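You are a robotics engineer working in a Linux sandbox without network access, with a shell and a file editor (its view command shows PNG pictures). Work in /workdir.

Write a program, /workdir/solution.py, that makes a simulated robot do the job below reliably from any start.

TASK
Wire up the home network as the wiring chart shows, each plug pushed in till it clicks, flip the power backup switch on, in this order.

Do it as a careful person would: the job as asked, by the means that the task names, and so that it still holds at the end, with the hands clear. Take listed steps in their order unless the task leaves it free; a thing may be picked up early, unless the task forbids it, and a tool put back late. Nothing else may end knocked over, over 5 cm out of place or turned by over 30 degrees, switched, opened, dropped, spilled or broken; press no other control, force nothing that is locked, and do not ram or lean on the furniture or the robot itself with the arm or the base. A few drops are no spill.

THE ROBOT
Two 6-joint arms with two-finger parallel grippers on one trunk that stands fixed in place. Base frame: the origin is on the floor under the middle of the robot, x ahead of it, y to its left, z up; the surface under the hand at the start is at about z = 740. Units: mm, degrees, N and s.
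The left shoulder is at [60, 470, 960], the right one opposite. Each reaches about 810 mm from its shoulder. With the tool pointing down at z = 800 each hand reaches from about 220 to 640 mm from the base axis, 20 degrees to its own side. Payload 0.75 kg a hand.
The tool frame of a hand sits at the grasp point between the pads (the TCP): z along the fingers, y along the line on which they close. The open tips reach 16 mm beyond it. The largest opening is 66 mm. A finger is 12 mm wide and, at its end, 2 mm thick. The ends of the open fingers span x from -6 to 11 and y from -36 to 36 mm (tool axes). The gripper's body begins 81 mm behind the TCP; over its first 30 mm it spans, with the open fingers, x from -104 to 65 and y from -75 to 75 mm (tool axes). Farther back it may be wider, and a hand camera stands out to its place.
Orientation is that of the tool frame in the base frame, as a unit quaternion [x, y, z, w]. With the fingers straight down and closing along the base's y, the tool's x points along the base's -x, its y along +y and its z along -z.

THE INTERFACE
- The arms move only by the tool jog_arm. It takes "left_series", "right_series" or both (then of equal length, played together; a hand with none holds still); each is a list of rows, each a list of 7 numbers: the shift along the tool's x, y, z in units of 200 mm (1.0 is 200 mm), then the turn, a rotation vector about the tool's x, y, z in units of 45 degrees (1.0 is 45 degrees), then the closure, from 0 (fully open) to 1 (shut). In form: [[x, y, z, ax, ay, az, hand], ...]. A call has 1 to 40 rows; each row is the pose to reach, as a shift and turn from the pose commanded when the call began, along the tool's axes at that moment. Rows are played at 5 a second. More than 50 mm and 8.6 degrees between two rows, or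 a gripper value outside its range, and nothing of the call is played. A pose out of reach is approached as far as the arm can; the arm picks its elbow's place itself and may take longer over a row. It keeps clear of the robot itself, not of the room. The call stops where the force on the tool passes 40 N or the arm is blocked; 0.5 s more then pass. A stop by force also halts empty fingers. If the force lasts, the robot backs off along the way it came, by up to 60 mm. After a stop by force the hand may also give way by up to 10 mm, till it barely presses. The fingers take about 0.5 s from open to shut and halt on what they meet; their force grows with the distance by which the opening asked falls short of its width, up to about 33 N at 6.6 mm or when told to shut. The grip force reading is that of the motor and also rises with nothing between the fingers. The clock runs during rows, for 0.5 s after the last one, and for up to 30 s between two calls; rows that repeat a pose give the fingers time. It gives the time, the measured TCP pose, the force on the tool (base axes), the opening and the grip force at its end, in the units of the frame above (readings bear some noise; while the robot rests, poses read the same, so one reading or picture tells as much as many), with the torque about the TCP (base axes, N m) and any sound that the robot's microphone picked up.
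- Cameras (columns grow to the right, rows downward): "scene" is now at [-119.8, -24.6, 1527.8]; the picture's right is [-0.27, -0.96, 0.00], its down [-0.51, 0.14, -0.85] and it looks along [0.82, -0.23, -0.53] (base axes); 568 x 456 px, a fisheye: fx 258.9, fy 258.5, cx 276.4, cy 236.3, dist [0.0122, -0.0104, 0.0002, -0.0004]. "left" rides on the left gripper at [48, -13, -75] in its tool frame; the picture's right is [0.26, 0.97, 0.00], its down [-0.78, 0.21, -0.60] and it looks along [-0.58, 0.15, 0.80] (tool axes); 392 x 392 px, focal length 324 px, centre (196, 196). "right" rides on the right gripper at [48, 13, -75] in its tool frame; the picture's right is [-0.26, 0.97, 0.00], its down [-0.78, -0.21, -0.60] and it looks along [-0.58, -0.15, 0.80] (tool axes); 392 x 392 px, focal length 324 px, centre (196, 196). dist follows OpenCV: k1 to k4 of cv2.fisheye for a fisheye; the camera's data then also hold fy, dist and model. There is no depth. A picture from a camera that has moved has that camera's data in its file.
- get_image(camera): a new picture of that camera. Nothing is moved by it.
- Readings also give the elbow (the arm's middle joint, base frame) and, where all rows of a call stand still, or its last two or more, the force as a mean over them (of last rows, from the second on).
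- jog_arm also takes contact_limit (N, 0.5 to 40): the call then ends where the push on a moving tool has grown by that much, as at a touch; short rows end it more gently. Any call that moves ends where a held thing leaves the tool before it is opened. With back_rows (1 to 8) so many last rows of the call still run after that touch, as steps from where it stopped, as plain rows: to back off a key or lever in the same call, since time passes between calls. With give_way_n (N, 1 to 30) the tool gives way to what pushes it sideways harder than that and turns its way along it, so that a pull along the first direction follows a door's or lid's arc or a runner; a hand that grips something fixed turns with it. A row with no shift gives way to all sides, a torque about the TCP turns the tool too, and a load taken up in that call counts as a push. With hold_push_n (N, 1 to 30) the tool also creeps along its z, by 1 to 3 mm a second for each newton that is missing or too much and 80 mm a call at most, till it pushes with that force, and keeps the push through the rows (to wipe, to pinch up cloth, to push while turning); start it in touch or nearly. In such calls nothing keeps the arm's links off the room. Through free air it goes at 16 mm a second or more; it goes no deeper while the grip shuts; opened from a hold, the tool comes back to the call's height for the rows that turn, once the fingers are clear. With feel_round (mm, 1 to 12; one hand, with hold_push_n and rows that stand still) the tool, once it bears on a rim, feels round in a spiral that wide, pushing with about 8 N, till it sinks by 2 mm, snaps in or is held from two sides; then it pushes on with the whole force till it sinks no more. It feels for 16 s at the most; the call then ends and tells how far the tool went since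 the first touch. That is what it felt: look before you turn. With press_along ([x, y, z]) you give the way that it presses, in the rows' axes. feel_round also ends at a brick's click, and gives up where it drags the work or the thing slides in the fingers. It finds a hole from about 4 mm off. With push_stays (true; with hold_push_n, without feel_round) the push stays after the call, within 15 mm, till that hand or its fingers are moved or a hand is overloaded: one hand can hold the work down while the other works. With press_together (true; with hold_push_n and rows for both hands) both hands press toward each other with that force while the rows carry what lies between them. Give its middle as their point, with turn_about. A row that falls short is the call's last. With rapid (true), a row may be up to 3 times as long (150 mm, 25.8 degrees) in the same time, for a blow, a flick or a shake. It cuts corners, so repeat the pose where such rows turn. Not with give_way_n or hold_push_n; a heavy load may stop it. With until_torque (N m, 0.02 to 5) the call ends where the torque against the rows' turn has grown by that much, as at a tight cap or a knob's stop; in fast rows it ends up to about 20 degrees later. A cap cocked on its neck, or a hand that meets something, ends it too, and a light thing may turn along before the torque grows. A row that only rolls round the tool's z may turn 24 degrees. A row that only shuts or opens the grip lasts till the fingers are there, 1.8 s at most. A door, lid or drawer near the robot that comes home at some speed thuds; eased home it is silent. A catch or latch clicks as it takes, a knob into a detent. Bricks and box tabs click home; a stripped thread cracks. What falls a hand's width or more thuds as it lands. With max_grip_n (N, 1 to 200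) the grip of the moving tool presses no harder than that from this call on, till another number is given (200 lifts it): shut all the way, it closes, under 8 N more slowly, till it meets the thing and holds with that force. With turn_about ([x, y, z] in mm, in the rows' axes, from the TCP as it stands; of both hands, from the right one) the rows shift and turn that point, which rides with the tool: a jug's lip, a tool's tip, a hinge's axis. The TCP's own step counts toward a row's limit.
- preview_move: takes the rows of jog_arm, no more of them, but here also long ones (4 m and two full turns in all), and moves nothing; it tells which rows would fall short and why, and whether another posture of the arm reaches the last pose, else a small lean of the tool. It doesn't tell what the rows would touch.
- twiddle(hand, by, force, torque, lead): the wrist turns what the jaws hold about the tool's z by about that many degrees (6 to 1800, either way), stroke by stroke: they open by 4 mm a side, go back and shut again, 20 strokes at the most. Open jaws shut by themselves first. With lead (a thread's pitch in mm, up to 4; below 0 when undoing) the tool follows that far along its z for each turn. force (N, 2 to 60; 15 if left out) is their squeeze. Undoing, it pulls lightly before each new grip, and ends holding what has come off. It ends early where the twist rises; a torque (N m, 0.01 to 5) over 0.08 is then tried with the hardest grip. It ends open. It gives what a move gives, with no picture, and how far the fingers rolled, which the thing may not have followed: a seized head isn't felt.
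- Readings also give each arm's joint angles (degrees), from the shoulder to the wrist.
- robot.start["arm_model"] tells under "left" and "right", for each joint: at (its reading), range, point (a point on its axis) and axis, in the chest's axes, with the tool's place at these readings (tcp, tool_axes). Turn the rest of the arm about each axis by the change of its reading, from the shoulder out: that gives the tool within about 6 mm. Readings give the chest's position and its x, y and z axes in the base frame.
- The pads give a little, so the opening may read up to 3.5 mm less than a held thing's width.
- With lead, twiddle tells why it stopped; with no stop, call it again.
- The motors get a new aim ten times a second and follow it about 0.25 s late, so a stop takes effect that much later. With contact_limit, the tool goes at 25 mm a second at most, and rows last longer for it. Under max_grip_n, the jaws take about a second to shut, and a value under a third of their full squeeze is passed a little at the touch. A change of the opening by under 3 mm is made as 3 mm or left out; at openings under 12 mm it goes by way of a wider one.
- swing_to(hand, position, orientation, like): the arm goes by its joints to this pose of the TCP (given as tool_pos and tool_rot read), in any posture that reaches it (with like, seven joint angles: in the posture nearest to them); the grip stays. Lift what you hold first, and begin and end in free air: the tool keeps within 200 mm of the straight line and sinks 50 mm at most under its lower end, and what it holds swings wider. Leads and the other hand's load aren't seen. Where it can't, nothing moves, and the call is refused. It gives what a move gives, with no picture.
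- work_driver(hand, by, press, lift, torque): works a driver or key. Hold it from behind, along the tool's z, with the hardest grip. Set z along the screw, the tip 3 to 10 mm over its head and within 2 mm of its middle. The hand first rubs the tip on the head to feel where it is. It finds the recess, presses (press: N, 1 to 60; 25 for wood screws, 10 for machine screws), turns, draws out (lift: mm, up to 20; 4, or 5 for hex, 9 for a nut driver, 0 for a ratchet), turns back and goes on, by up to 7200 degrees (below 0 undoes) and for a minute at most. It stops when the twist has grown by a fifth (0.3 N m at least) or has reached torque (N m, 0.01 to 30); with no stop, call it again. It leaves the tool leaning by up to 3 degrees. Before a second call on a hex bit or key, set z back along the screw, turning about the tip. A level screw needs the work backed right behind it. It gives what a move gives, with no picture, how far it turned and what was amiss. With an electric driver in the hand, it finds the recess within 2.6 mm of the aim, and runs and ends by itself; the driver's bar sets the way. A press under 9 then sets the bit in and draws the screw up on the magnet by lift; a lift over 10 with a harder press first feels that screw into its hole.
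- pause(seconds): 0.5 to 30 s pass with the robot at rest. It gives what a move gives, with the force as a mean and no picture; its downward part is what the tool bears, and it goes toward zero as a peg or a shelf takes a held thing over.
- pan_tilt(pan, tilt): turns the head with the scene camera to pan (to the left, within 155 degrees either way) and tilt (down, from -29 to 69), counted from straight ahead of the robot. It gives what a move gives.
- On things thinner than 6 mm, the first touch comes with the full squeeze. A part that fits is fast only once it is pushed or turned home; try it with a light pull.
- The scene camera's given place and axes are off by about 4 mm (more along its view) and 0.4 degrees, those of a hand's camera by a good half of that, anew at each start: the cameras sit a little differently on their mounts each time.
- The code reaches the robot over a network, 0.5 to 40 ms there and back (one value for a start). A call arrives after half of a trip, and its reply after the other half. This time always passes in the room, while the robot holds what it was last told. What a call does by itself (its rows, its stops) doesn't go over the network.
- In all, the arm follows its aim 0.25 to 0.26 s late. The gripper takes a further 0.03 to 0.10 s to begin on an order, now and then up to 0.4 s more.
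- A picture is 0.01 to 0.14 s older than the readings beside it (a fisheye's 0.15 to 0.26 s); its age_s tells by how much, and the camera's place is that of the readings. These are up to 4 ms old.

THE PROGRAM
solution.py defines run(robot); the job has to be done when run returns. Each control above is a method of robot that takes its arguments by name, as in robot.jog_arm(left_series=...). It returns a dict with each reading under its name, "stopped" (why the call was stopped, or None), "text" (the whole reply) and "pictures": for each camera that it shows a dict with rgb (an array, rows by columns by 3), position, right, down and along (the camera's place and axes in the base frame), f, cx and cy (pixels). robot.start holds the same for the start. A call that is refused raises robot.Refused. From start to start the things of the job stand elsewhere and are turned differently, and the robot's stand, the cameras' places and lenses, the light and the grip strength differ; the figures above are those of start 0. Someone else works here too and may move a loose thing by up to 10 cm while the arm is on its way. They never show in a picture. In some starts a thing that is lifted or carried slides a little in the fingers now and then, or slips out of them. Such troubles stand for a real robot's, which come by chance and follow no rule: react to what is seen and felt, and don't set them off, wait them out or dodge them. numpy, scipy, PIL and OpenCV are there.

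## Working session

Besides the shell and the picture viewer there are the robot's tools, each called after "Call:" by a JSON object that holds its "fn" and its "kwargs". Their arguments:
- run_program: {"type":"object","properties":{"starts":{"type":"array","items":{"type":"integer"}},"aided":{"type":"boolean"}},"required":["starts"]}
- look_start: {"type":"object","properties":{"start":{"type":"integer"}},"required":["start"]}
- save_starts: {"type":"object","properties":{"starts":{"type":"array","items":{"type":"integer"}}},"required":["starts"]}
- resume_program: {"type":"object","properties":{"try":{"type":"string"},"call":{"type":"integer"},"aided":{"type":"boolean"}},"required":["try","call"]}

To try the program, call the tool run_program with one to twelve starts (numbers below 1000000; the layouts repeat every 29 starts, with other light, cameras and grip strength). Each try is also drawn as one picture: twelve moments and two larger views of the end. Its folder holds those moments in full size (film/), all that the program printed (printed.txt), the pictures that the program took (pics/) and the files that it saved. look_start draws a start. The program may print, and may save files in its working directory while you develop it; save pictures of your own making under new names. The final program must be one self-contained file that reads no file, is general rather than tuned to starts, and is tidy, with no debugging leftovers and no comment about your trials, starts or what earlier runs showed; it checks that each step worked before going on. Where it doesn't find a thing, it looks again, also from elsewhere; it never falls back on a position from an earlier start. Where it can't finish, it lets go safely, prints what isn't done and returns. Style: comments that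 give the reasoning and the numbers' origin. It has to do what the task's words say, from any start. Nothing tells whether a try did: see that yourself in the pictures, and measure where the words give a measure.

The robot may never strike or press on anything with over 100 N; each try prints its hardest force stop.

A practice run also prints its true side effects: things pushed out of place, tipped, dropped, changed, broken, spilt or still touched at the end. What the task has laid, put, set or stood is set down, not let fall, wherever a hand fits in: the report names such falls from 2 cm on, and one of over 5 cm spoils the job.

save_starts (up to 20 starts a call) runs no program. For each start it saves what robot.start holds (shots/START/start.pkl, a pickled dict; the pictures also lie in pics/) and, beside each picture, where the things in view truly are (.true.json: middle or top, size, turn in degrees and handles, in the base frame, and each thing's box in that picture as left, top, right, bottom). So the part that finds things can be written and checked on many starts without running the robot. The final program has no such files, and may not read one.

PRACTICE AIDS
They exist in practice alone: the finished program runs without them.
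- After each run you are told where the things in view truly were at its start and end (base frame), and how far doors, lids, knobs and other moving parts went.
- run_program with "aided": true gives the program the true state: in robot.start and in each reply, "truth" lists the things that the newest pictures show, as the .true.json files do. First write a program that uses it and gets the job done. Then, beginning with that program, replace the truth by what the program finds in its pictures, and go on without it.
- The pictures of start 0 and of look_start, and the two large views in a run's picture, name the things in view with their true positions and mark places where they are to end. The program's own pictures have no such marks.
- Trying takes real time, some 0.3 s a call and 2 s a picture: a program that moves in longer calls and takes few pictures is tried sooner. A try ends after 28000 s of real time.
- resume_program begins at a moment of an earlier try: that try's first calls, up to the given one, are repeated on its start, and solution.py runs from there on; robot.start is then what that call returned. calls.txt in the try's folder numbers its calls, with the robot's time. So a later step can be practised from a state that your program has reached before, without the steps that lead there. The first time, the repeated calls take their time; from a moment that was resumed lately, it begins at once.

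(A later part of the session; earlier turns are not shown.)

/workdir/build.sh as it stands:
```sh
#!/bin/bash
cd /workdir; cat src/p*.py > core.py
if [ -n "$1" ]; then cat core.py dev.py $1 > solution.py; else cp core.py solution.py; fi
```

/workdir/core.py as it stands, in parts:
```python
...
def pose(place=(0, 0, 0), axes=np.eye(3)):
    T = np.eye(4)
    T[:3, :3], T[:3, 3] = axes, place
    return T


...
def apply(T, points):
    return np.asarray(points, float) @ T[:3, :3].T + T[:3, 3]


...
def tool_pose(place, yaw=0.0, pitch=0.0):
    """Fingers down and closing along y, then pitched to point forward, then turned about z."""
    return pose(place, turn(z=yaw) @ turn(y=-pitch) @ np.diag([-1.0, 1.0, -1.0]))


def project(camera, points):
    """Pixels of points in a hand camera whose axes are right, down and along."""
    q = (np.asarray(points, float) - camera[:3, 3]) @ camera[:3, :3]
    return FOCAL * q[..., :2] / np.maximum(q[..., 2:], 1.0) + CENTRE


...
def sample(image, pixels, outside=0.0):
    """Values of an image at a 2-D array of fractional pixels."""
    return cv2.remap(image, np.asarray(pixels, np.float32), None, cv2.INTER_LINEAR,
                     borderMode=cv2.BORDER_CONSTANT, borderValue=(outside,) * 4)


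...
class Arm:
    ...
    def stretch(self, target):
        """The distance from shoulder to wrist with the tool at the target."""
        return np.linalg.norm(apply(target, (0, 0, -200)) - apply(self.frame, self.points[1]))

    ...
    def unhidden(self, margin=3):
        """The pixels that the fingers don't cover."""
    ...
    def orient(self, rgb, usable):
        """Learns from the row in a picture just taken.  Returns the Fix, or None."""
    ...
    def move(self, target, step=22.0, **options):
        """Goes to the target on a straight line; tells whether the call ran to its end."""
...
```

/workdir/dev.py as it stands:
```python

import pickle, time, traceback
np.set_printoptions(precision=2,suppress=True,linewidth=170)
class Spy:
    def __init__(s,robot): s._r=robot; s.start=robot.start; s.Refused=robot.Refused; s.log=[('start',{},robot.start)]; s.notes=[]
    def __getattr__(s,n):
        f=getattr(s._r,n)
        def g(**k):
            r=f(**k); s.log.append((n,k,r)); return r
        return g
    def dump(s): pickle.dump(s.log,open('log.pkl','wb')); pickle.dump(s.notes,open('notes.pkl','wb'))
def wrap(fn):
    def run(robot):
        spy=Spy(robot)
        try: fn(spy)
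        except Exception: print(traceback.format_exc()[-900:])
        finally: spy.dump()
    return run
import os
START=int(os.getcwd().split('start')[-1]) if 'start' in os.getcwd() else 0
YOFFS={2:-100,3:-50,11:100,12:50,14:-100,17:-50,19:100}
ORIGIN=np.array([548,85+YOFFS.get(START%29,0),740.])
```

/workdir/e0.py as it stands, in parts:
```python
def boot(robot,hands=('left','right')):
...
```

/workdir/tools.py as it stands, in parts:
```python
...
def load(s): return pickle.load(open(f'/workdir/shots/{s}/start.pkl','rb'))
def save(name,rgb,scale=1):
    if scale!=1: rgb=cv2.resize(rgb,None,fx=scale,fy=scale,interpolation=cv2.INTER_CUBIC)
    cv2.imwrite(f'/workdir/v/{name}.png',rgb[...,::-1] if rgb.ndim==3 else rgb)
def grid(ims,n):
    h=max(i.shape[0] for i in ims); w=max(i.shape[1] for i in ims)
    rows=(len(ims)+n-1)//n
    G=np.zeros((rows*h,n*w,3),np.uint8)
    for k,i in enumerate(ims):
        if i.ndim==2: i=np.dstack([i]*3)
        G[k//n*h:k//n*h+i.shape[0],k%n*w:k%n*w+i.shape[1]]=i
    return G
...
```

View /workdir/v/a.png

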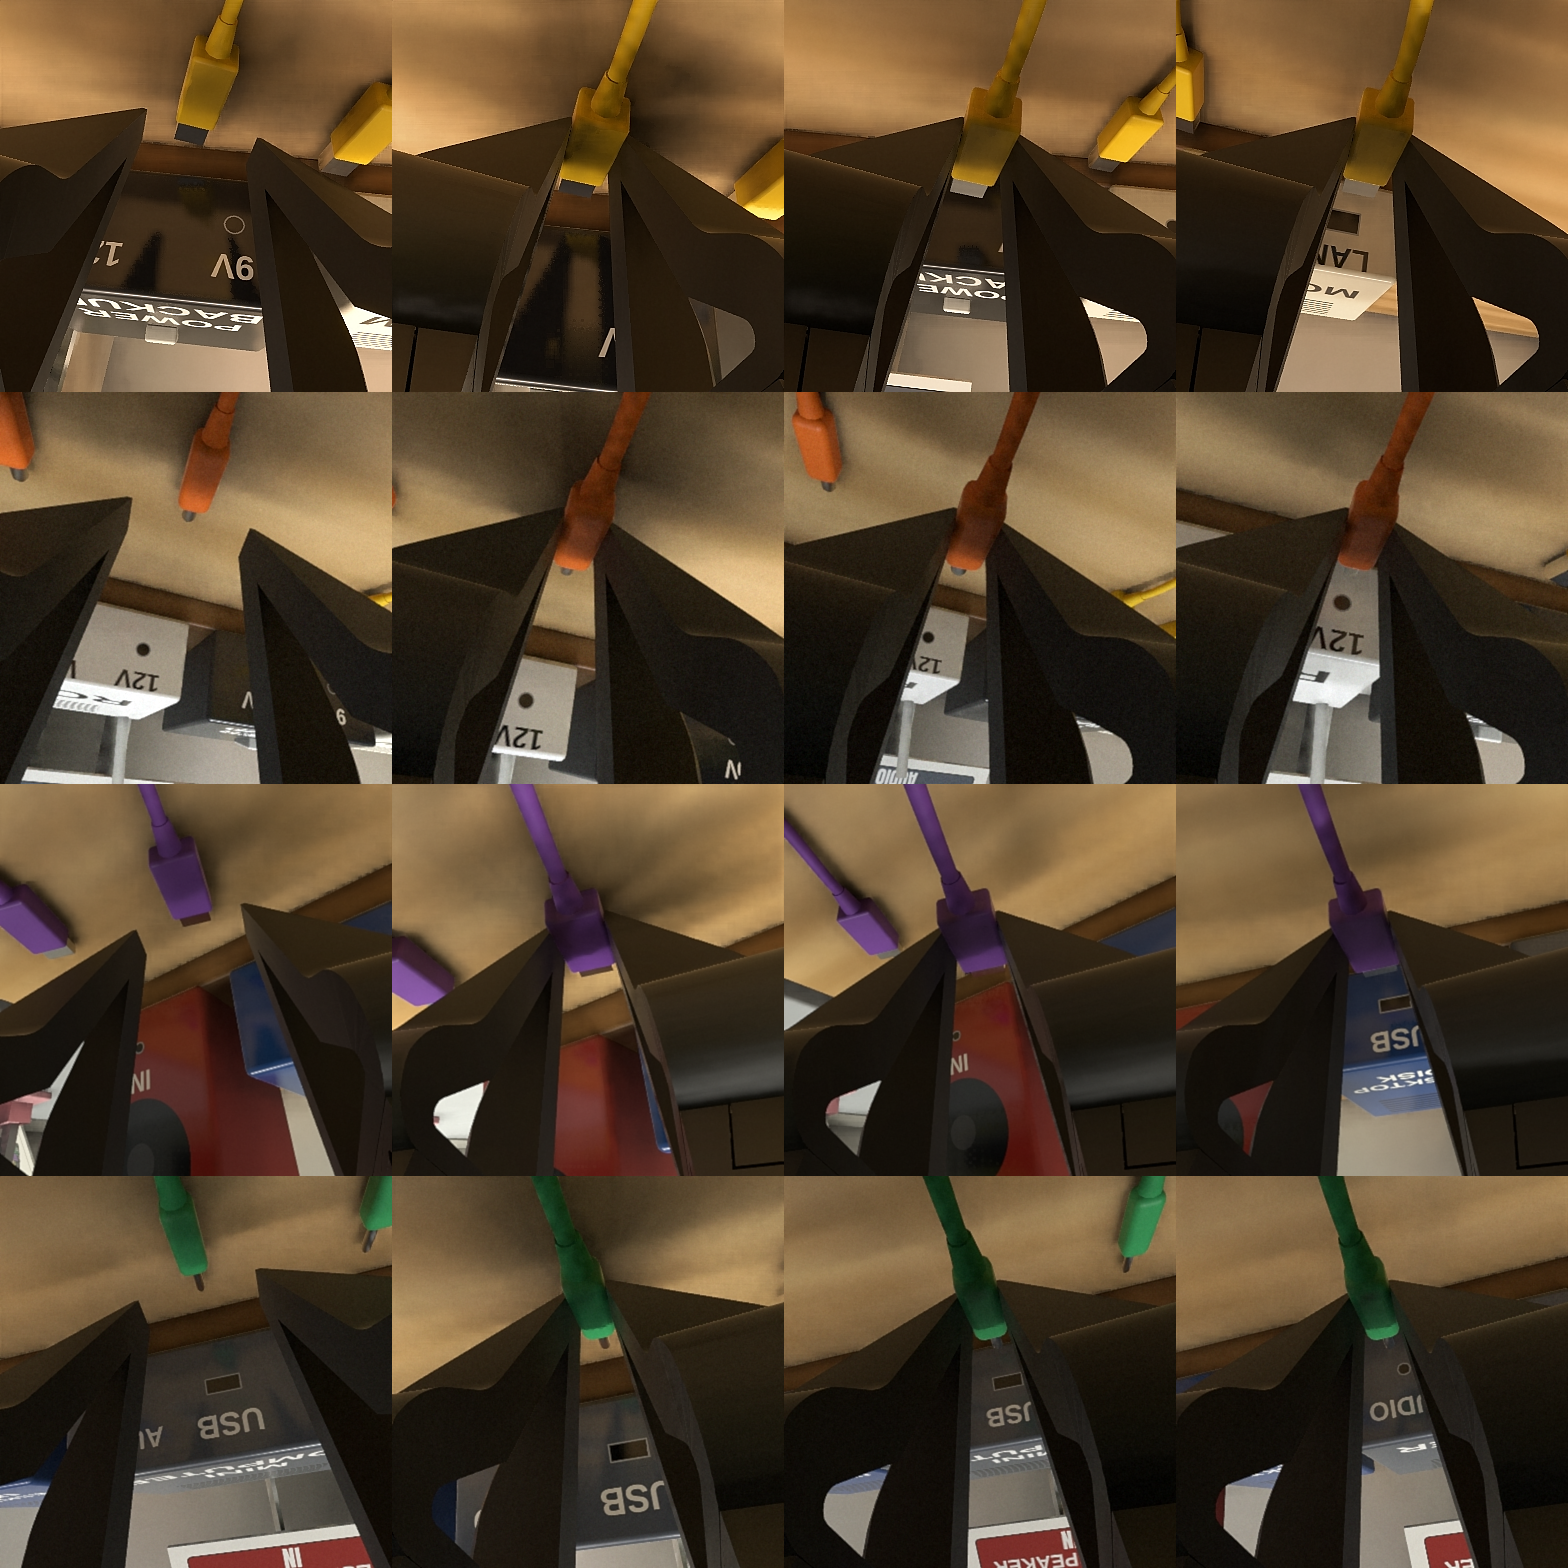

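```bash
cd /workdir && python - <<'EOF'
from tools import *
s=load(0)
for h in('left','right'): print(s['arm_model'][h]['range'],s['arm_model'][h]['at'])
print(json.load(open('shots/0/pics/000_scene.true.json'))[:3] if os.path.exists('shots/0/pics/000_scene.true.json') else os.listdir('shots/0'))
EOF
cat > e7.py <<'EOF'
def look_pose(a,point,distance,yaws=None,pitches=(-20,-10,0,10,20,30)):
    for pitch in pitches:
        for yaw in yaws or (0,-20*a.side):
            T=tool_pose((0,0,0),yaw,pitch)
            T=pose(point-apply(T@a.mount,(0,0,distance)))@T
            if a.stretch(T)<575: return T
def main(robot):
    arms,row=boot(robot)
    y0=-row[1,3]
    def shot(a,tag):
        r=robot.get_image(camera=a.hand);rgb=r['pictures'][a.hand]['rgb']
        f=a.orient(rgb,a.unhidden())
        robot.notes.append(dict(tag=tag,hand=a.hand,rgb=rgb,camera=a.camera,tool=a.tool,mount=a.mount,free=a.unhidden(),opening=a.opening,truth=r.get('truth'),origin=ORIGIN,fix=f and f.camera,count=f and f.count))
    for h,a in arms.items():
        s=a.side
        ys=np.array([330,175,20,-135,-290,-400])
        for y in [y for y in (ys[::s]) if (y-y0)*s>-70]:
            T=look_pose(a,np.array([-115,y,0.]),290)
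            if T is not None: a.move(T);shot(a,'survey')
        if START==0:
            for name,c,yaw in dict(left=(('yellow',(515,254),-12),('orange',(456,146),6),('black',(392,361),0)),right=(('blue',(391,-192),-7),('purple',(505,-246),-21),('green',(506,-90),0)))[h]:
                p=np.r_[c,746]-ORIGIN
                for dy,pitch,d in ((0,-25,150),(-35,0,140),(35,0,140),(-75,-10,150),(75,-10,150),(0,20,130),(-60,10,175),(60,10,175)):
                    T=tool_pose((0,0,0),yaw+dy,pitch);T=pose(p-(T@a.mount)[:3,:3]@[0,-.27*d,d]-(T@a.mount)[:3,3])@T
                    if T[0,3]>-45: T=pose((0,0,max(0,95-T[2,3])))@T
                    if a.stretch(T)<585 and T[2,3]>38:
                        up=pose((0,0,max(0,130-T[2,3])))@T
                        a.move(up);a.move(T);shot(a,name);a.move(up)
        a.move(tool_pose((-200,y0+420*s,250)))
run=wrap(main)
EOF
./build.sh "e0.py e7.py"
```

```text
[[-175.0, 175.0], [-104.0, 70.0], [0.0, 0.0], [2.0, 178.0], [-175.0, 175.0], [-105.0, 126.0], [-175.0, 175.0]] [39.26, 2.38, 0.0, 82.29, -0.03, 95.98, 39.14]
[[-175.0, 175.0], [-104.0, 70.0], [0.0, 0.0], [2.0, 178.0], [-175.0, 175.0], [-105.0, 126.0], [-175.0, 175.0]] [62.1, 31.01, 0.0, 39.71, -0.01, 110.09, 62.0]Traceback (most recent call last):
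  File "<stdin>", line 4, in <module>
KeyError: slice(None, 3, None)
```

Call:
{"fn": "run_program", "kwargs": {"starts": [0,1,2,3,4,5,6,7,8,9], "aided": true}}

```text
start 0: the program ran to its end; ended at 432 s after 224 calls; force stops 0; side effects: none; picture: runs/018_start0/film.png
truly, at the start (base frame, mm): yellow network lead middle [392.0, 312.0, 743.0]; yellow network plug middle [526.0, 315.0, 746.0], turned -99.0 degrees; yellow network plug middle [515.0, 254.0, 746.0], turned -102.0 degrees; orange power lead middle [365.0, 107.0, 743.0]; orange power plug middle [456.0, 146.0, 746.0], turned -84.0 degrees; orange power plug middle [462.0, 85.0, 746.0], turned -84.0 degrees; black power lead middle [297.0, 338.0, 745.0]; black power plug middle [392.0, 361.0, 746.0], turned -91.0 degrees; black power plug middle [387.0, 338.0, 750.0], turned -71.0 degrees; blue network lead middle [290.0, -149.0, 743.0]; blue network plug middle [398.0, -131.0, 746.0], turned -97.0 degrees; blue network plug middle [391.0, -192.0, 746.0], turned -97.0 degrees; purple usb lead middle [396.0, -240.0, 743.0]; purple usb plug middle [505.0, -246.0, 745.0], turned -111.0 degrees; green audio lead middle [390.0, -56.0, 743.0]; green audio plug middle [507.0, -28.0, 745.0], turned -91.0 degrees
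truly, at the end (base frame, mm): yellow network lead middle [392.0, 312.0, 743.0]; yellow network plug middle [515.0, 254.0, 746.0], turned -102.0 degrees; orange power lead middle [365.0, 107.0, 743.0]; black power lead middle [297.0, 338.0, 745.0]; black power plug middle [392.0, 361.0, 746.0], turned -91.0 degrees; black power plug middle [387.0, 338.0, 750.0], turned -71.0 degrees; blue network lead middle [290.0, -149.0, 743.0]; blue network plug middle [391.0, -192.0, 746.0], turned -97.0 degrees; purple usb lead middle [396.0, -240.0, 743.0]; green audio lead middle [390.0, -56.0, 743.0]; memory module middle [400.0, -615.0, 769.0], turned -90.0 degrees; memory module middle [444.0, -615.0, 769.0], turned -90.0 degrees; network card middle [484.0, -612.0, 778.0], turned -90.0 degrees; blue tape gun middle [412.0, 614.0, 769.0], turned 10.0 degrees; graphics card middle [540.0, -614.0, 782.0], turned -90.0 degrees; slotted foam holder middle [518.0, -615.0, 754.0], turned -90.0 degrees
truly, parts that move: power backup switch turns from -11 (shut) to 11 (open) degrees: -11 at the start, -11 to -11 on the way, -11 at the end

start 1: the program ran to its end; ended at 101 s after 64 calls; force stops 0; side effects: none; picture: runs/018_start1/film.png
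truly, at the start (base frame, mm): yellow network lead middle [300.0, 190.0, 743.0]; yellow network plug middle [422.0, 249.0, 746.0], turned -78.0 degrees; yellow network plug middle [435.0, 188.0, 746.0], turned -78.0 degrees; orange power lead middle [364.0, 115.0, 743.0]; orange power plug middle [456.0, 150.0, 746.0], turned -87.0 degrees; orange power plug middle [459.0, 88.0, 746.0], turned -87.0 degrees; black power lead middle [386.0, 343.0, 743.0]; black power plug middle [469.0, 396.0, 746.0], turned -76.0 degrees; black power plug middle [484.0, 336.0, 746.0], turned -76.0 degrees; blue network lead middle [330.0, -161.0, 743.0]; blue network plug middle [441.0, -163.0, 746.0], turned -107.0 degrees; blue network plug middle [422.0, -222.0, 746.0], turned -107.0 degrees; purple usb lead middle [392.0, -340.0, 743.0]; purple usb plug middle [475.0, -270.0, 745.0], turned -66.0 degrees; purple usb plug middle [500.0, -327.0, 745.0], turned -66.0 degrees; green audio lead middle [304.0, -13.0, 743.0]
truly, at the end (base frame, mm): yellow network lead middle [300.0, 190.0, 743.0]; orange power lead middle [364.0, 115.0, 743.0]; black power lead middle [386.0, 343.0, 743.0]; blue network lead middle [330.0, -161.0, 743.0]; blue network plug middle [441.0, -163.0, 746.0], turned -107.0 degrees; purple usb lead middle [392.0, -340.0, 743.0]; purple usb plug middle [475.0, -270.0, 745.0], turned -66.0 degrees; purple usb plug middle [500.0, -327.0, 745.0], turned -66.0 degrees; green audio lead middle [304.0, -13.0, 743.0]; green audio plug middle [424.0, -6.0, 745.0], turned -102.0 degrees; green audio plug middle [412.0, -67.0, 745.0], turned -102.0 degrees; memory module middle [400.0, -615.0, 769.0], turned -90.0 degrees; memory module middle [444.0, -615.0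, 769.0], turned -90.0 degrees; blue tape gun middle [412.0, 614.0, 769.0], turned 10.0 degrees; network card middle [484.0, -612.0, 778.0], turned -90.0 degrees; graphics card middle [540.0, -614.0, 782.0], turned -90.0 degrees

start 2: the program ran to its end; ended at 100 s after 64 calls; force stops 0; side effects: none; picture: runs/018_start2/film.png
truly, at the start (base frame, mm): yellow network lead middle [334.0, 132.0, 743.0]; yellow network plug middle [469.0, 127.0, 746.0], turned -106.0 degrees; yellow network plug middle [452.0, 67.0, 746.0], turned -106.0 degrees; orange power lead middle [413.0, 3.0, 743.0]; orange power plug middle [511.0, 14.0, 746.0], turned -102.0 degrees; orange power plug middle [499.0, -47.0, 746.0], turned -102.0 degrees; black power lead middle [419.0, 359.0, 743.0]; black power plug middle [517.0, 369.0, 746.0], turned -103.0 degrees; black power plug middle [504.0, 309.0, 746.0], turned -103.0 degrees; blue network lead middle [324.0, -277.0, 743.0]; blue network plug middle [430.0, -245.0, 746.0], turned -90.0 degrees; blue network plug middle [430.0, -307.0, 746.0], turned -90.0 degrees; purple usb lead middle [404.0, -394.0, 743.0]; purple usb plug middle [495.0, -335.0, 745.0], turned -74.0 degrees; purple usb plug middle [513.0, -395.0, 745.0], turned -74.0 degrees; green audio lead middle [387.0, -126.0, 743.0]
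truly, at the end (base frame, mm): yellow network lead middle [334.0, 132.0, 743.0]; yellow network plug middle [469.0, 127.0, 746.0], turned -106.0 degrees; yellow network plug middle [452.0, 67.0, 746.0], turned -106.0 degrees; orange power lead middle [413.0, 3.0, 743.0]; orange power plug middle [511.0, 14.0, 746.0], turned -102.0 degrees; orange power plug middle [499.0, -47.0, 746.0], turned -102.0 degrees; black power lead middle [419.0, 359.0, 743.0]; blue network lead middle [324.0, -277.0, 743.0]; blue network plug middle [430.0, -245.0, 746.0], turned -90.0 degrees; blue network plug middle [430.0, -307.0, 746.0], turned -90.0 degrees; purple usb lead middle [404.0, -394.0, 743.0]; purple usb plug middle [495.0, -335.0, 745.0], turned -74.0 degrees; purple usb plug middle [513.0, -395.0, 745.0], turned -74.0 degrees; green audio lead middle [387.0, -126.0, 743.0]; power backup switch middle [606.0, 145.0, 811.0], turned to -11.0 degrees (shut -11.0, open 11.0); blue tape gun middle [412.0, 514.0, 769.0], turned 10.0 degrees
truly, parts that move: power backup switch turns from -11 (shut) to 11 (open) degrees: -11 at the start, -11 to -11 on the way, -11 at the end; brown carton back wall turns from 90 (shut) to 0 (open) degrees: 178 at the start, 178 to 178 on the way, 178 at the end

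start 3: the program ran to its end; ended at 102 s after 64 calls; force stops 0; side effects: none; picture: runs/018_start3/film.png
truly, at the start (base frame, mm): yellow network lead middle [316.0, 170.0, 743.0]; yellow network plug middle [448.0, 197.0, 746.0], turned -92.0 degrees; yellow network plug middle [447.0, 135.0, 746.0], turned -92.0 degrees; orange power lead middle [416.0, -25.0, 743.0]; orange power plug middle [477.0, 52.0, 746.0], turned -56.0 degrees; orange power plug middle [511.0, 1.0, 746.0], turned -56.0 degrees; black power lead middle [385.0, 285.0, 743.0]; black power plug middle [480.0, 313.0, 746.0], turned -92.0 degrees; black power plug middle [478.0, 251.0, 746.0], turned -92.0 degrees; blue network lead middle [413.0, -236.0, 744.0]; blue network plug middle [510.0, -222.0, 746.0], turned -111.0 degrees; blue network plug middle [520.0, -291.0, 746.0], turned -103.0 degrees; purple usb lead middle [265.0, -336.0, 743.0]; purple usb plug middle [367.0, -300.0, 745.0], turned -87.0 degrees; purple usb plug middle [370.0, -362.0, 745.0], turned -87.0 degrees; green audio lead middle [385.0, -176.0, 744.0]
truly, at the end (base frame, mm): yellow network lead middle [316.0, 170.0, 743.0]; yellow network plug middle [447.0, 135.0, 746.0], turned -92.0 degrees; orange power lead middle [416.0, -25.0, 743.0]; orange power plug middle [477.0, 52.0, 746.0], turned -56.0 degrees; orange power plug middle [511.0, 1.0, 746.0], turned -56.0 degrees; black power lead middle [385.0, 285.0, 743.0]; black power plug middle [478.0, 251.0, 746.0], turned -92.0 degrees; blue network lead middle [413.0, -236.0, 744.0]; purple usb lead middle [265.0, -336.0, 743.0]; purple usb plug middle [367.0, -300.0, 745.0], turned -87.0 degrees; purple usb plug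 middle [370.0, -362.0, 745.0], turned -87.0 degrees; green audio lead middle [385.0, -176.0, 744.0]; blue tape gun middle [412.0, 564.0, 769.0], turned 10.0 degrees; memory module middle [400.0, -665.0, 769.0], turned -90.0 degrees; memory module middle [444.0, -665.0, 769.0], turned -90.0 degrees; network card middle [484.0, -662.0, 778.0], turned -90.0 degrees
truly, parts that move: power backup switch turns from -11 (shut) to 11 (open) degrees: -11 at the start, -11 to -11 on the way, -11 at the end

start 4: the program ran to its end; ended at 102 s after 64 calls; force stops 0; side effects: none; picture: runs/018_start4/film.png
truly, at the start (base frame, mm): yellow network lead middle [364.0, 279.0, 743.0]; yellow network plug middle [499.0, 272.0, 746.0], turned -107.0 degrees; yellow network plug middle [481.0, 212.0, 746.0], turned -107.0 degrees; orange power lead middle [345.0, 115.0, 743.0]; orange power plug middle [443.0, 132.0, 746.0], turned -98.0 degrees; orange power plug middle [434.0, 70.0, 746.0], turned -98.0 degrees; black power lead middle [339.0, 360.0, 743.0]; black power plug middle [438.0, 369.0, 746.0], turned -103.0 degrees; black power plug middle [424.0, 309.0, 746.0], turned -103.0 degrees; blue network lead middle [276.0, -151.0, 743.0]; blue network plug middle [385.0, -137.0, 746.0], turned -99.0 degrees; blue network plug middle [375.0, -199.0, 746.0], turned -99.0 degrees; purple usb lead middle [324.0, -280.0, 743.0]; purple usb plug middle [427.0, -246.0, 745.0], turned -88.0 degrees; purple usb plug middle [429.0, -308.0, 745.0], turned -88.0 degrees; green audio lead middle [328.0, -17.0, 743.0]
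truly, at the end (base frame, mm): yellow network lead middle [364.0, 279.0, 743.0]; orange power lead middle [345.0, 115.0, 743.0]; black power lead middle [339.0, 360.0, 743.0]; blue network lead middle [276.0, -151.0, 743.0]; blue network plug middle [385.0, -137.0, 746.0], turned -99.0 degrees; purple usb lead middle [324.0, -280.0, 743.0]; purple usb plug middle [427.0, -246.0, 745.0], turned -88.0 degrees; purple usb plug middle [429.0, -308.0, 745.0], turned -88.0 degrees; green audio lead middle [328.0, -17.0, 743.0]; green audio plug middle [443.0, 19.0, 745.0], turned -88.0 degrees; green audio plug middle [446.0, -43.0, 745.0], turned -88.0 degrees; memory module middle [400.0, -615.0, 769.0], turned -90.0 degrees; blue tape gun middle [412.0, 614.0, 769.0], turned 10.0 degrees; memory module middle [444.0, -615.0, 769.0], turned -90.0 degrees; network card middle [484.0, -612.0, 778.0], turned -90.0 degrees; graphics card middle [540.0, -614.0, 782.0], turned -90.0 degrees
truly, parts that move: power backup switch turns from -11 (shut) to 11 (open) degrees: -11 at the start, -11 to -11 on the way, -11 at the end

start 5: the program ran to its end; ended at 100 s after 64 calls; force stops 0; side effects: none; picture: runs/018_start5/film.png
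truly, at the start (base frame, mm): yellow network lead middle [353.0, 287.0, 743.0]; yellow network plug middle [478.0, 337.0, 746.0], turned -81.0 degrees; yellow network plug middle [487.0, 276.0, 746.0], turned -82.0 degrees; orange power lead middle [368.0, 43.0, 743.0]; orange power plug middle [450.0, 99.0, 746.0], turned -74.0 degrees; orange power plug middle [467.0, 39.0, 746.0], turned -74.0 degrees; black power lead middle [285.0, 312.0, 744.0]; black power plug middle [369.0, 364.0, 746.0], turned -76.0 degrees; black power plug middle [384.0, 303.0, 746.0], turned -77.0 degrees; blue network lead middle [303.0, -78.0, 743.0]; blue network plug middle [406.0, -118.0, 746.0], turned -127.0 degrees; blue network plug middle [368.0, -167.0, 746.0], turned -127.0 degrees; purple usb lead middle [394.0, -274.0, 743.0]; purple usb plug middle [502.0, -282.0, 745.0], turned -110.0 degrees; green audio lead middle [389.0, -77.0, 748.0]; green audio plug middle [499.0, -29.0, 745.0], turned -82.0 degrees
truly, at the end (base frame, mm): yellow network lead middle [353.0, 287.0, 743.0]; orange power lead middle [368.0, 43.0, 743.0]; orange power plug middle [467.0, 39.0, 746.0], turned -74.0 degrees; black power lead middle [285.0, 312.0, 744.0]; blue network lead middle [303.0, -78.0, 743.0]; blue network plug middle [406.0, -118.0, 746.0], turned -127.0 degrees; blue network plug middle [368.0, -167.0, 746.0], turned -127.0 degrees; purple usb lead middle [394.0, -274.0, 743.0]; purple usb plug middle [481.0, -340.0, 745.0], turned -110.0 degrees; green audio lead middle [389.0, -77.0, 748.0]; green audio plug middle [499.0, -29.0, 745.0], turned -82.0 degrees; green audio plug middle [508.0, -91.0, 745.0], turned -82.0 degrees; memory module middle [400.0, -615.0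, 769.0], turned -90.0 degrees; memory module middle [444.0, -615.0, 769.0], turned -90.0 degrees; blue tape gun middle [412.0, 614.0, 769.0], turned 10.0 degrees; network card middle [484.0, -612.0, 778.0], turned -90.0 degrees
truly, parts that move: power backup switch turns from -11 (shut) to 11 (open) degrees: -11 at the start, -11 to -11 on the way, -11 at the end

start 6: the program ran to its end; ended at 103 s after 64 calls; force stops 0; side effects: none; picture: runs/018_start6/film.png
truly, at the start (base frame, mm): yellow network lead middle [324.0, 202.0, 743.0]; yellow network plug middle [441.0, 268.0, 746.0], turned -74.0 degrees; yellow network plug middle [458.0, 208.0, 746.0], turned -74.0 degrees; orange power lead middle [431.0, 59.0, 743.0]; orange power plug middle [495.0, 134.0, 746.0], turned -58.0 degrees; orange power plug middle [528.0, 81.0, 746.0], turned -58.0 degrees; black power lead middle [405.0, 384.0, 743.0]; black power plug middle [503.0, 402.0, 746.0], turned -61.0 degrees; blue network lead middle [282.0, -44.0, 743.0]; blue network plug middle [392.0, -25.0, 746.0], turned -97.0 degrees; blue network plug middle [382.0, -90.0, 749.0], turned -98.0 degrees; purple usb lead middle [306.0, -293.0, 743.0]; purple usb plug middle [413.0, -276.0, 745.0], turned -98.0 degrees; purple usb plug middle [405.0, -338.0, 745.0], turned -98.0 degrees; green audio lead middle [393.0, -136.0, 743.0]; green audio plug middle [485.0, -58.0, 745.0], turned -64.0 degrees
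truly, at the end (base frame, mm): yellow network lead middle [324.0, 202.0, 743.0]; orange power lead middle [431.0, 59.0, 743.0]; black power lead middle [405.0, 384.0, 743.0]; blue network lead middle [282.0, -44.0, 743.0]; blue network plug middle [392.0, -25.0, 746.0], turned -97.0 degrees; blue network plug middle [382.0, -90.0, 749.0], turned -98.0 degrees; purple usb lead middle [306.0, -293.0, 743.0]; purple usb plug middle [413.0, -276.0, 745.0], turned -98.0 degrees; purple usb plug middle [405.0, -338.0, 745.0], turned -98.0 degrees; green audio lead middle [393.0, -136.0, 743.0]; green audio plug middle [485.0, -58.0, 745.0], turned -64.0 degrees; green audio plug middle [512.0, -114.0, 745.0], turned -65.0 degrees; memory module middle [400.0, -615.0, 769.0], turned -90.0 degrees; memory module middle [444.0, -615.0, 769.0], turned -90.0 degrees; blue tape gun middle [412.0, 614.0, 769.0], turned 10.0 degrees; network card middle [484.0, -612.0, 778.0], turned -90.0 degrees
truly, parts that move: power backup switch turns from -11 (shut) to 11 (open) degrees: -11 at the start, -11 to -11 on the way, -11 at the end

start 7: the program ran to its end; ended at 101 s after 64 calls; force stops 0; side effects: none; picture: runs/018_start7/film.png
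truly, at the start (base frame, mm): yellow network lead middle [376.0, 317.0, 743.0]; yellow network plug middle [503.0, 276.0, 746.0], turned -120.0 degrees; yellow network plug middle [472.0, 222.0, 746.0], turned -119.0 degrees; orange power lead middle [323.0, 87.0, 745.0]; orange power plug middle [413.0, 126.0, 746.0], turned -86.0 degrees; orange power plug middle [419.0, 63.0, 746.0], turned -85.0 degrees; black power lead middle [300.0, 279.0, 744.0]; black power plug middle [383.0, 333.0, 746.0], turned -82.0 degrees; black power plug middle [402.0, 241.0, 746.0], turned -95.0 degrees; blue network lead middle [413.0, -137.0, 743.0]; blue network plug middle [520.0, -111.0, 746.0], turned -93.0 degrees; blue network plug middle [517.0, -173.0, 746.0], turned -92.0 degrees; purple usb lead middle [256.0, -278.0, 743.0]; purple usb plug middle [361.0, -251.0, 745.0], turned -92.0 degrees; purple usb plug middle [358.0, -313.0, 745.0], turned -92.0 degrees; green audio lead middle [362.0, 32.0, 743.0]
truly, at the end (base frame, mm): yellow network lead middle [376.0, 317.0, 743.0]; yellow network plug middle [503.0, 276.0, 746.0], turned -120.0 degrees; yellow network plug middle [472.0, 222.0, 746.0], turned -119.0 degrees; orange power lead middle [323.0, 87.0, 745.0]; orange power plug middle [419.0, 63.0, 746.0], turned -85.0 degrees; black power lead middle [300.0, 279.0, 744.0]; blue network lead middle [413.0, -137.0, 743.0]; blue network plug middle [520.0, -111.0, 746.0], turned -93.0 degrees; blue network plug middle [517.0, -173.0, 746.0], turned -92.0 degrees; purple usb lead middle [256.0, -278.0, 743.0]; purple usb plug middle [361.0, -251.0, 745.0], turned -92.0 degrees; purple usb plug middle [358.0, -313.0, 745.0], turned -92.0 degrees; green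 audio lead middle [362.0, 32.0, 743.0]; green audio plug middle [474.0, -15.0, 745.0], turned -127.0 degrees; green audio plug middle [436.0, -64.0, 745.0], turned -128.0 degrees; memory module middle [400.0, -615.0, 769.0], turned -90.0 degrees

start 8: the program ran to its end; ended at 100 s after 64 calls; force stops 0; side effects: none; picture: runs/018_start8/film.png
truly, at the start (base frame, mm): yellow network lead middle [346.0, 201.0, 743.0]; yellow network plug middle [476.0, 234.0, 746.0], turned -89.0 degrees; yellow network plug middle [477.0, 172.0, 746.0], turned -89.0 degrees; orange power lead middle [373.0, 56.0, 743.0]; orange power plug middle [463.0, 96.0, 746.0], turned -83.0 degrees; orange power plug middle [470.0, 35.0, 746.0], turned -83.0 degrees; black power lead middle [335.0, 399.0, 743.0]; black power plug middle [431.0, 425.0, 746.0], turned -93.0 degrees; black power plug middle [428.0, 363.0, 746.0], turned -93.0 degrees; blue network lead middle [301.0, -115.0, 743.0]; blue network plug middle [411.0, -105.0, 746.0], turned -101.0 degrees; blue network plug middle [399.0, -166.0, 746.0], turned -101.0 degrees; purple usb lead middle [315.0, -260.0, 743.0]; purple usb plug middle [424.0, -259.0, 745.0], turned -106.0 degrees; purple usb plug middle [407.0, -318.0, 745.0], turned -106.0 degrees; green audio lead middle [395.0, -74.0, 743.0]
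truly, at the end (base frame, mm): yellow network lead middle [346.0, 201.0, 743.0]; orange power lead middle [373.0, 56.0, 743.0]; orange power plug middle [470.0, 35.0, 746.0], turned -83.0 degrees; black power lead middle [335.0, 399.0, 743.0]; blue network lead middle [301.0, -115.0, 743.0]; blue network plug middle [411.0, -105.0, 746.0], turned -101.0 degrees; blue network plug middle [399.0, -166.0, 746.0], turned -101.0 degrees; purple usb lead middle [315.0, -260.0, 743.0]; purple usb plug middle [424.0, -259.0, 745.0], turned -106.0 degrees; purple usb plug middle [407.0, -318.0, 745.0], turned -106.0 degrees; green audio lead middle [395.0, -74.0, 743.0]; green audio plug middle [489.0, -50.0, 745.0], turned -64.0 degrees; green audio plug middle [516.0, -106.0, 745.0], turned -64.0 degrees; memory module middle [400.0, -615.0, 769.0], turned -90.0 degrees; blue tape gun middle [412.0, 614.0, 769.0], turned 10.0 degrees; memory module middle [444.0, -615.0, 769.0], turned -90.0 degrees
truly, parts that move: power backup switch turns from -11 (shut) to 11 (open) degrees: -11 at the start, -11 to -11 on the way, -11 at the end

start 9: the program ran to its end; ended at 103 s after 64 calls; force stops 0; side effects: none; picture: runs/018_start9/film.png
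truly, at the start (base frame, mm): yellow network lead middle [306.0, 147.0, 743.0]; yellow network plug middle [420.0, 219.0, 746.0], turned -71.0 degrees; yellow network plug middle [440.0, 160.0, 746.0], turned -71.0 degrees; orange power lead middle [406.0, 29.0, 743.0]; orange power plug middle [474.0, 100.0, 746.0], turned -62.0 degrees; orange power plug middle [503.0, 46.0, 746.0], turned -62.0 degrees; black power lead middle [433.0, 486.0, 743.0]; blue network lead middle [324.0, -141.0, 743.0]; blue network plug middle [434.0, -138.0, 746.0], turned -105.0 degrees; blue network plug middle [418.0, -198.0, 746.0], turned -106.0 degrees; purple usb lead middle [377.0, -228.0, 743.0]; green audio lead middle [388.0, -100.0, 746.0]; green audio plug middle [474.0, -21.0, 745.0], turned -56.0 degrees; green audio plug middle [509.0, -72.0, 745.0], turned -56.0 degrees; power backup switch middle [606.0, 245.0, 811.0], turned to -11.0 degrees (shut -11.0, open 11.0)
truly, at the end (base frame, mm): yellow network lead middle [306.0, 147.0, 743.0]; orange power lead middle [406.0, 29.0, 743.0]; orange power plug middle [503.0, 46.0, 746.0], turned -62.0 degrees; black power lead middle [433.0, 486.0, 743.0]; blue network lead middle [324.0, -141.0, 743.0]; blue network plug middle [434.0, -138.0, 746.0], turned -105.0 degrees; blue network plug middle [418.0, -198.0, 746.0], turned -106.0 degrees; purple usb lead middle [377.0, -228.0, 743.0]; purple usb plug middle [485.0, -238.0, 745.0], turned -112.0 degrees; purple usb plug middle [462.0, -296.0, 745.0], turned -112.0 degrees; green audio lead middle [388.0, -100.0, 746.0]; green audio plug middle [474.0, -21.0, 745.0], turned -56.0 degrees; green audio plug middle [509.0, -72.0, 745.0], turned -56.0 degrees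; memory module middle [400.0, -615.0, 769.0], turned -90.0 degrees; memory module middle [444.0, -615.0, 769.0], turned -90.0 degrees; blue tape gun middle [412.0, 614.0, 769.0], turned 10.0 degrees
truly, parts that move: power backup switch turns from -11 (shut) to 11 (open) degrees: -11 at the start, -11 to -11 on the way, -11 at the end
```

```bash
cd /workdir && cat runs/018_start*/printed.txt | head; cat > t4.py <<'EOF'
from tools import *
import core as C, sys
def notes(r): return pickle.load(open(f'runs/{r}/notes.pkl','rb'))
def mosaic(N,z=5):
    X,Y=np.meshgrid(np.arange(20,-330,-1.),np.arange(480,-490,-1.),indexing='ij');P=np.dstack([X,Y,0*X+z])
    out=np.zeros(X.shape+(3,),np.uint8);best=np.full(X.shape,1e9)
    for n in N:
        uv=C.project(n['camera'],P);ok=C.sample(n['free'].astype(np.float32),uv)>.99
        d=np.hypot(*(P-n['camera'][:3,3])[...,:2].transpose(2,0,1));m=ok&(d<best)
        out[m]=C.sample(n['rgb'],uv)[m];best[m]=d[m]
    return out
if __name__=='__main__':
    ims=[]
    for s in range(10):
        N=[n for n in notes(f'018_start{s}') if n['tag']=='survey'];ims.append(mosaic(N))
        print(s,[(n['hand'][0],n['count']) for n in N])
    save('a',grid(ims,2))
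EOF
python t4.py
```

```text
0 [('l', 81), ('l', 140), ('l', 163), ('l', 167), ('r', 80), ('r', 151), ('r', 233)]
1 [('l', 80), ('l', 153), ('l', 176), ('l', 178), ('r', 83), ('r', 145), ('r', 220)]
2 [('l', 82), ('l', 171), ('l', 219), ('r', 78), ('r', 149), ('r', 209), ('r', 218)]
3 [('l', 88), ('l', 165), ('l', 233), ('r', 84), ('r', 136), ('r', 219), ('r', 182)]
4 [('l', 81), ('l', 152), ('l', 168), ('l', 178), ('r', 74), ('r', 139), ('r', 222)]
5 [('l', 82), ('l', 157), ('l', 162), ('l', 184), ('r', 77), ('r', 145), ('r', 225)]
6 [('l', 80), ('l', 163), ('l', 164), ('l', 181), ('r', 76), ('r', 137), ('r', 224)]
7 [('l', 87), ('l', 160), ('l', 171), ('l', 177), ('r', 75), ('r', 149), ('r', 225)]
8 [('l', 81), ('l', 172), ('l', 158), ('l', 190), ('r', 73), ('r', 136), ('r', 227)]
9 [('l', 85), ('l', 151), ('l', 155), ('l', 174), ('r', 78), ('r', 151), ('r', 217)]
```

View /workdir/v/a.png

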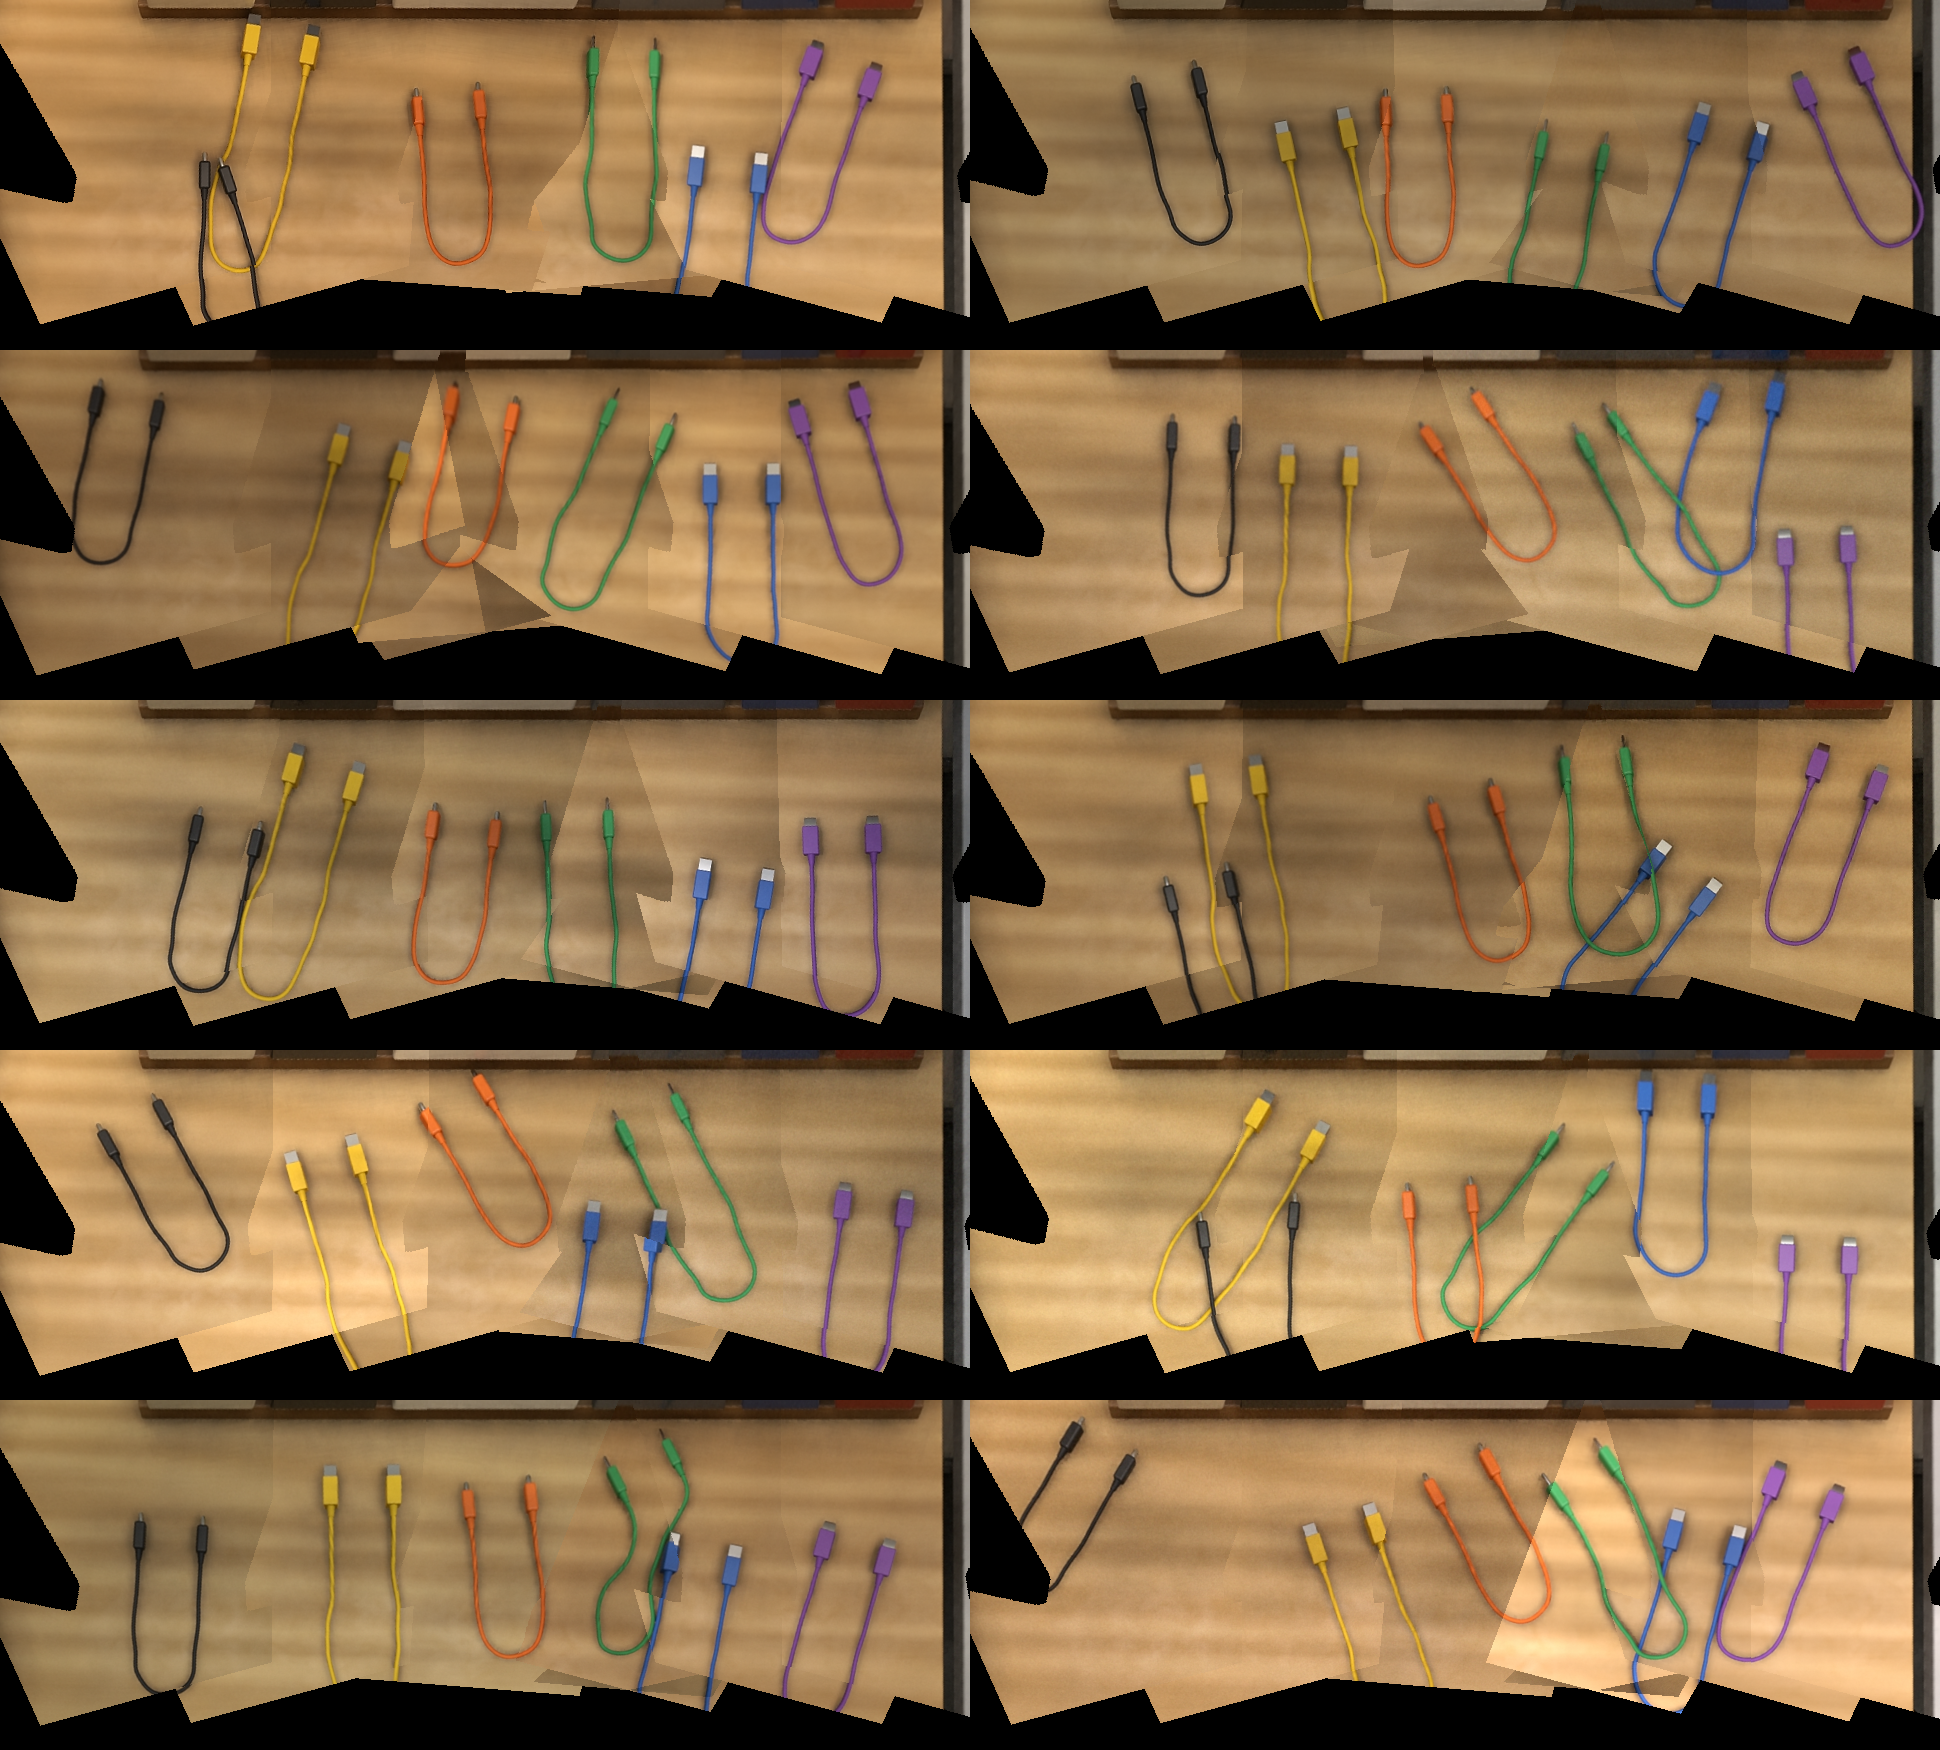

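```bash
cd /workdir && cat > t5.py <<'EOF'
from t4 import *
N=[n for n in notes('018_start0') if n['tag']!='survey']
CEN=dict(yellow=(515,254),orange=(456,146),black=(392,361),blue=(391,-192),purple=(505,-246),green=(506,-90))
ims=[]
for tag in CEN:
    row=[]
    for n in N:
        if n['tag']==tag:
            u=C.project(n['camera'],np.r_[CEN[tag],746]-n['origin'])
            row.append(cv2.resize(cv2.getRectSubPix(n['rgb'],(130,130),tuple(u)),(260,260),interpolation=cv2.INTER_CUBIC))
    ims+=(row+[0*row[0]]*8)[:7]
save('a',grid(ims,7))
EOF
python t5.py
```

```text
(no output)
```

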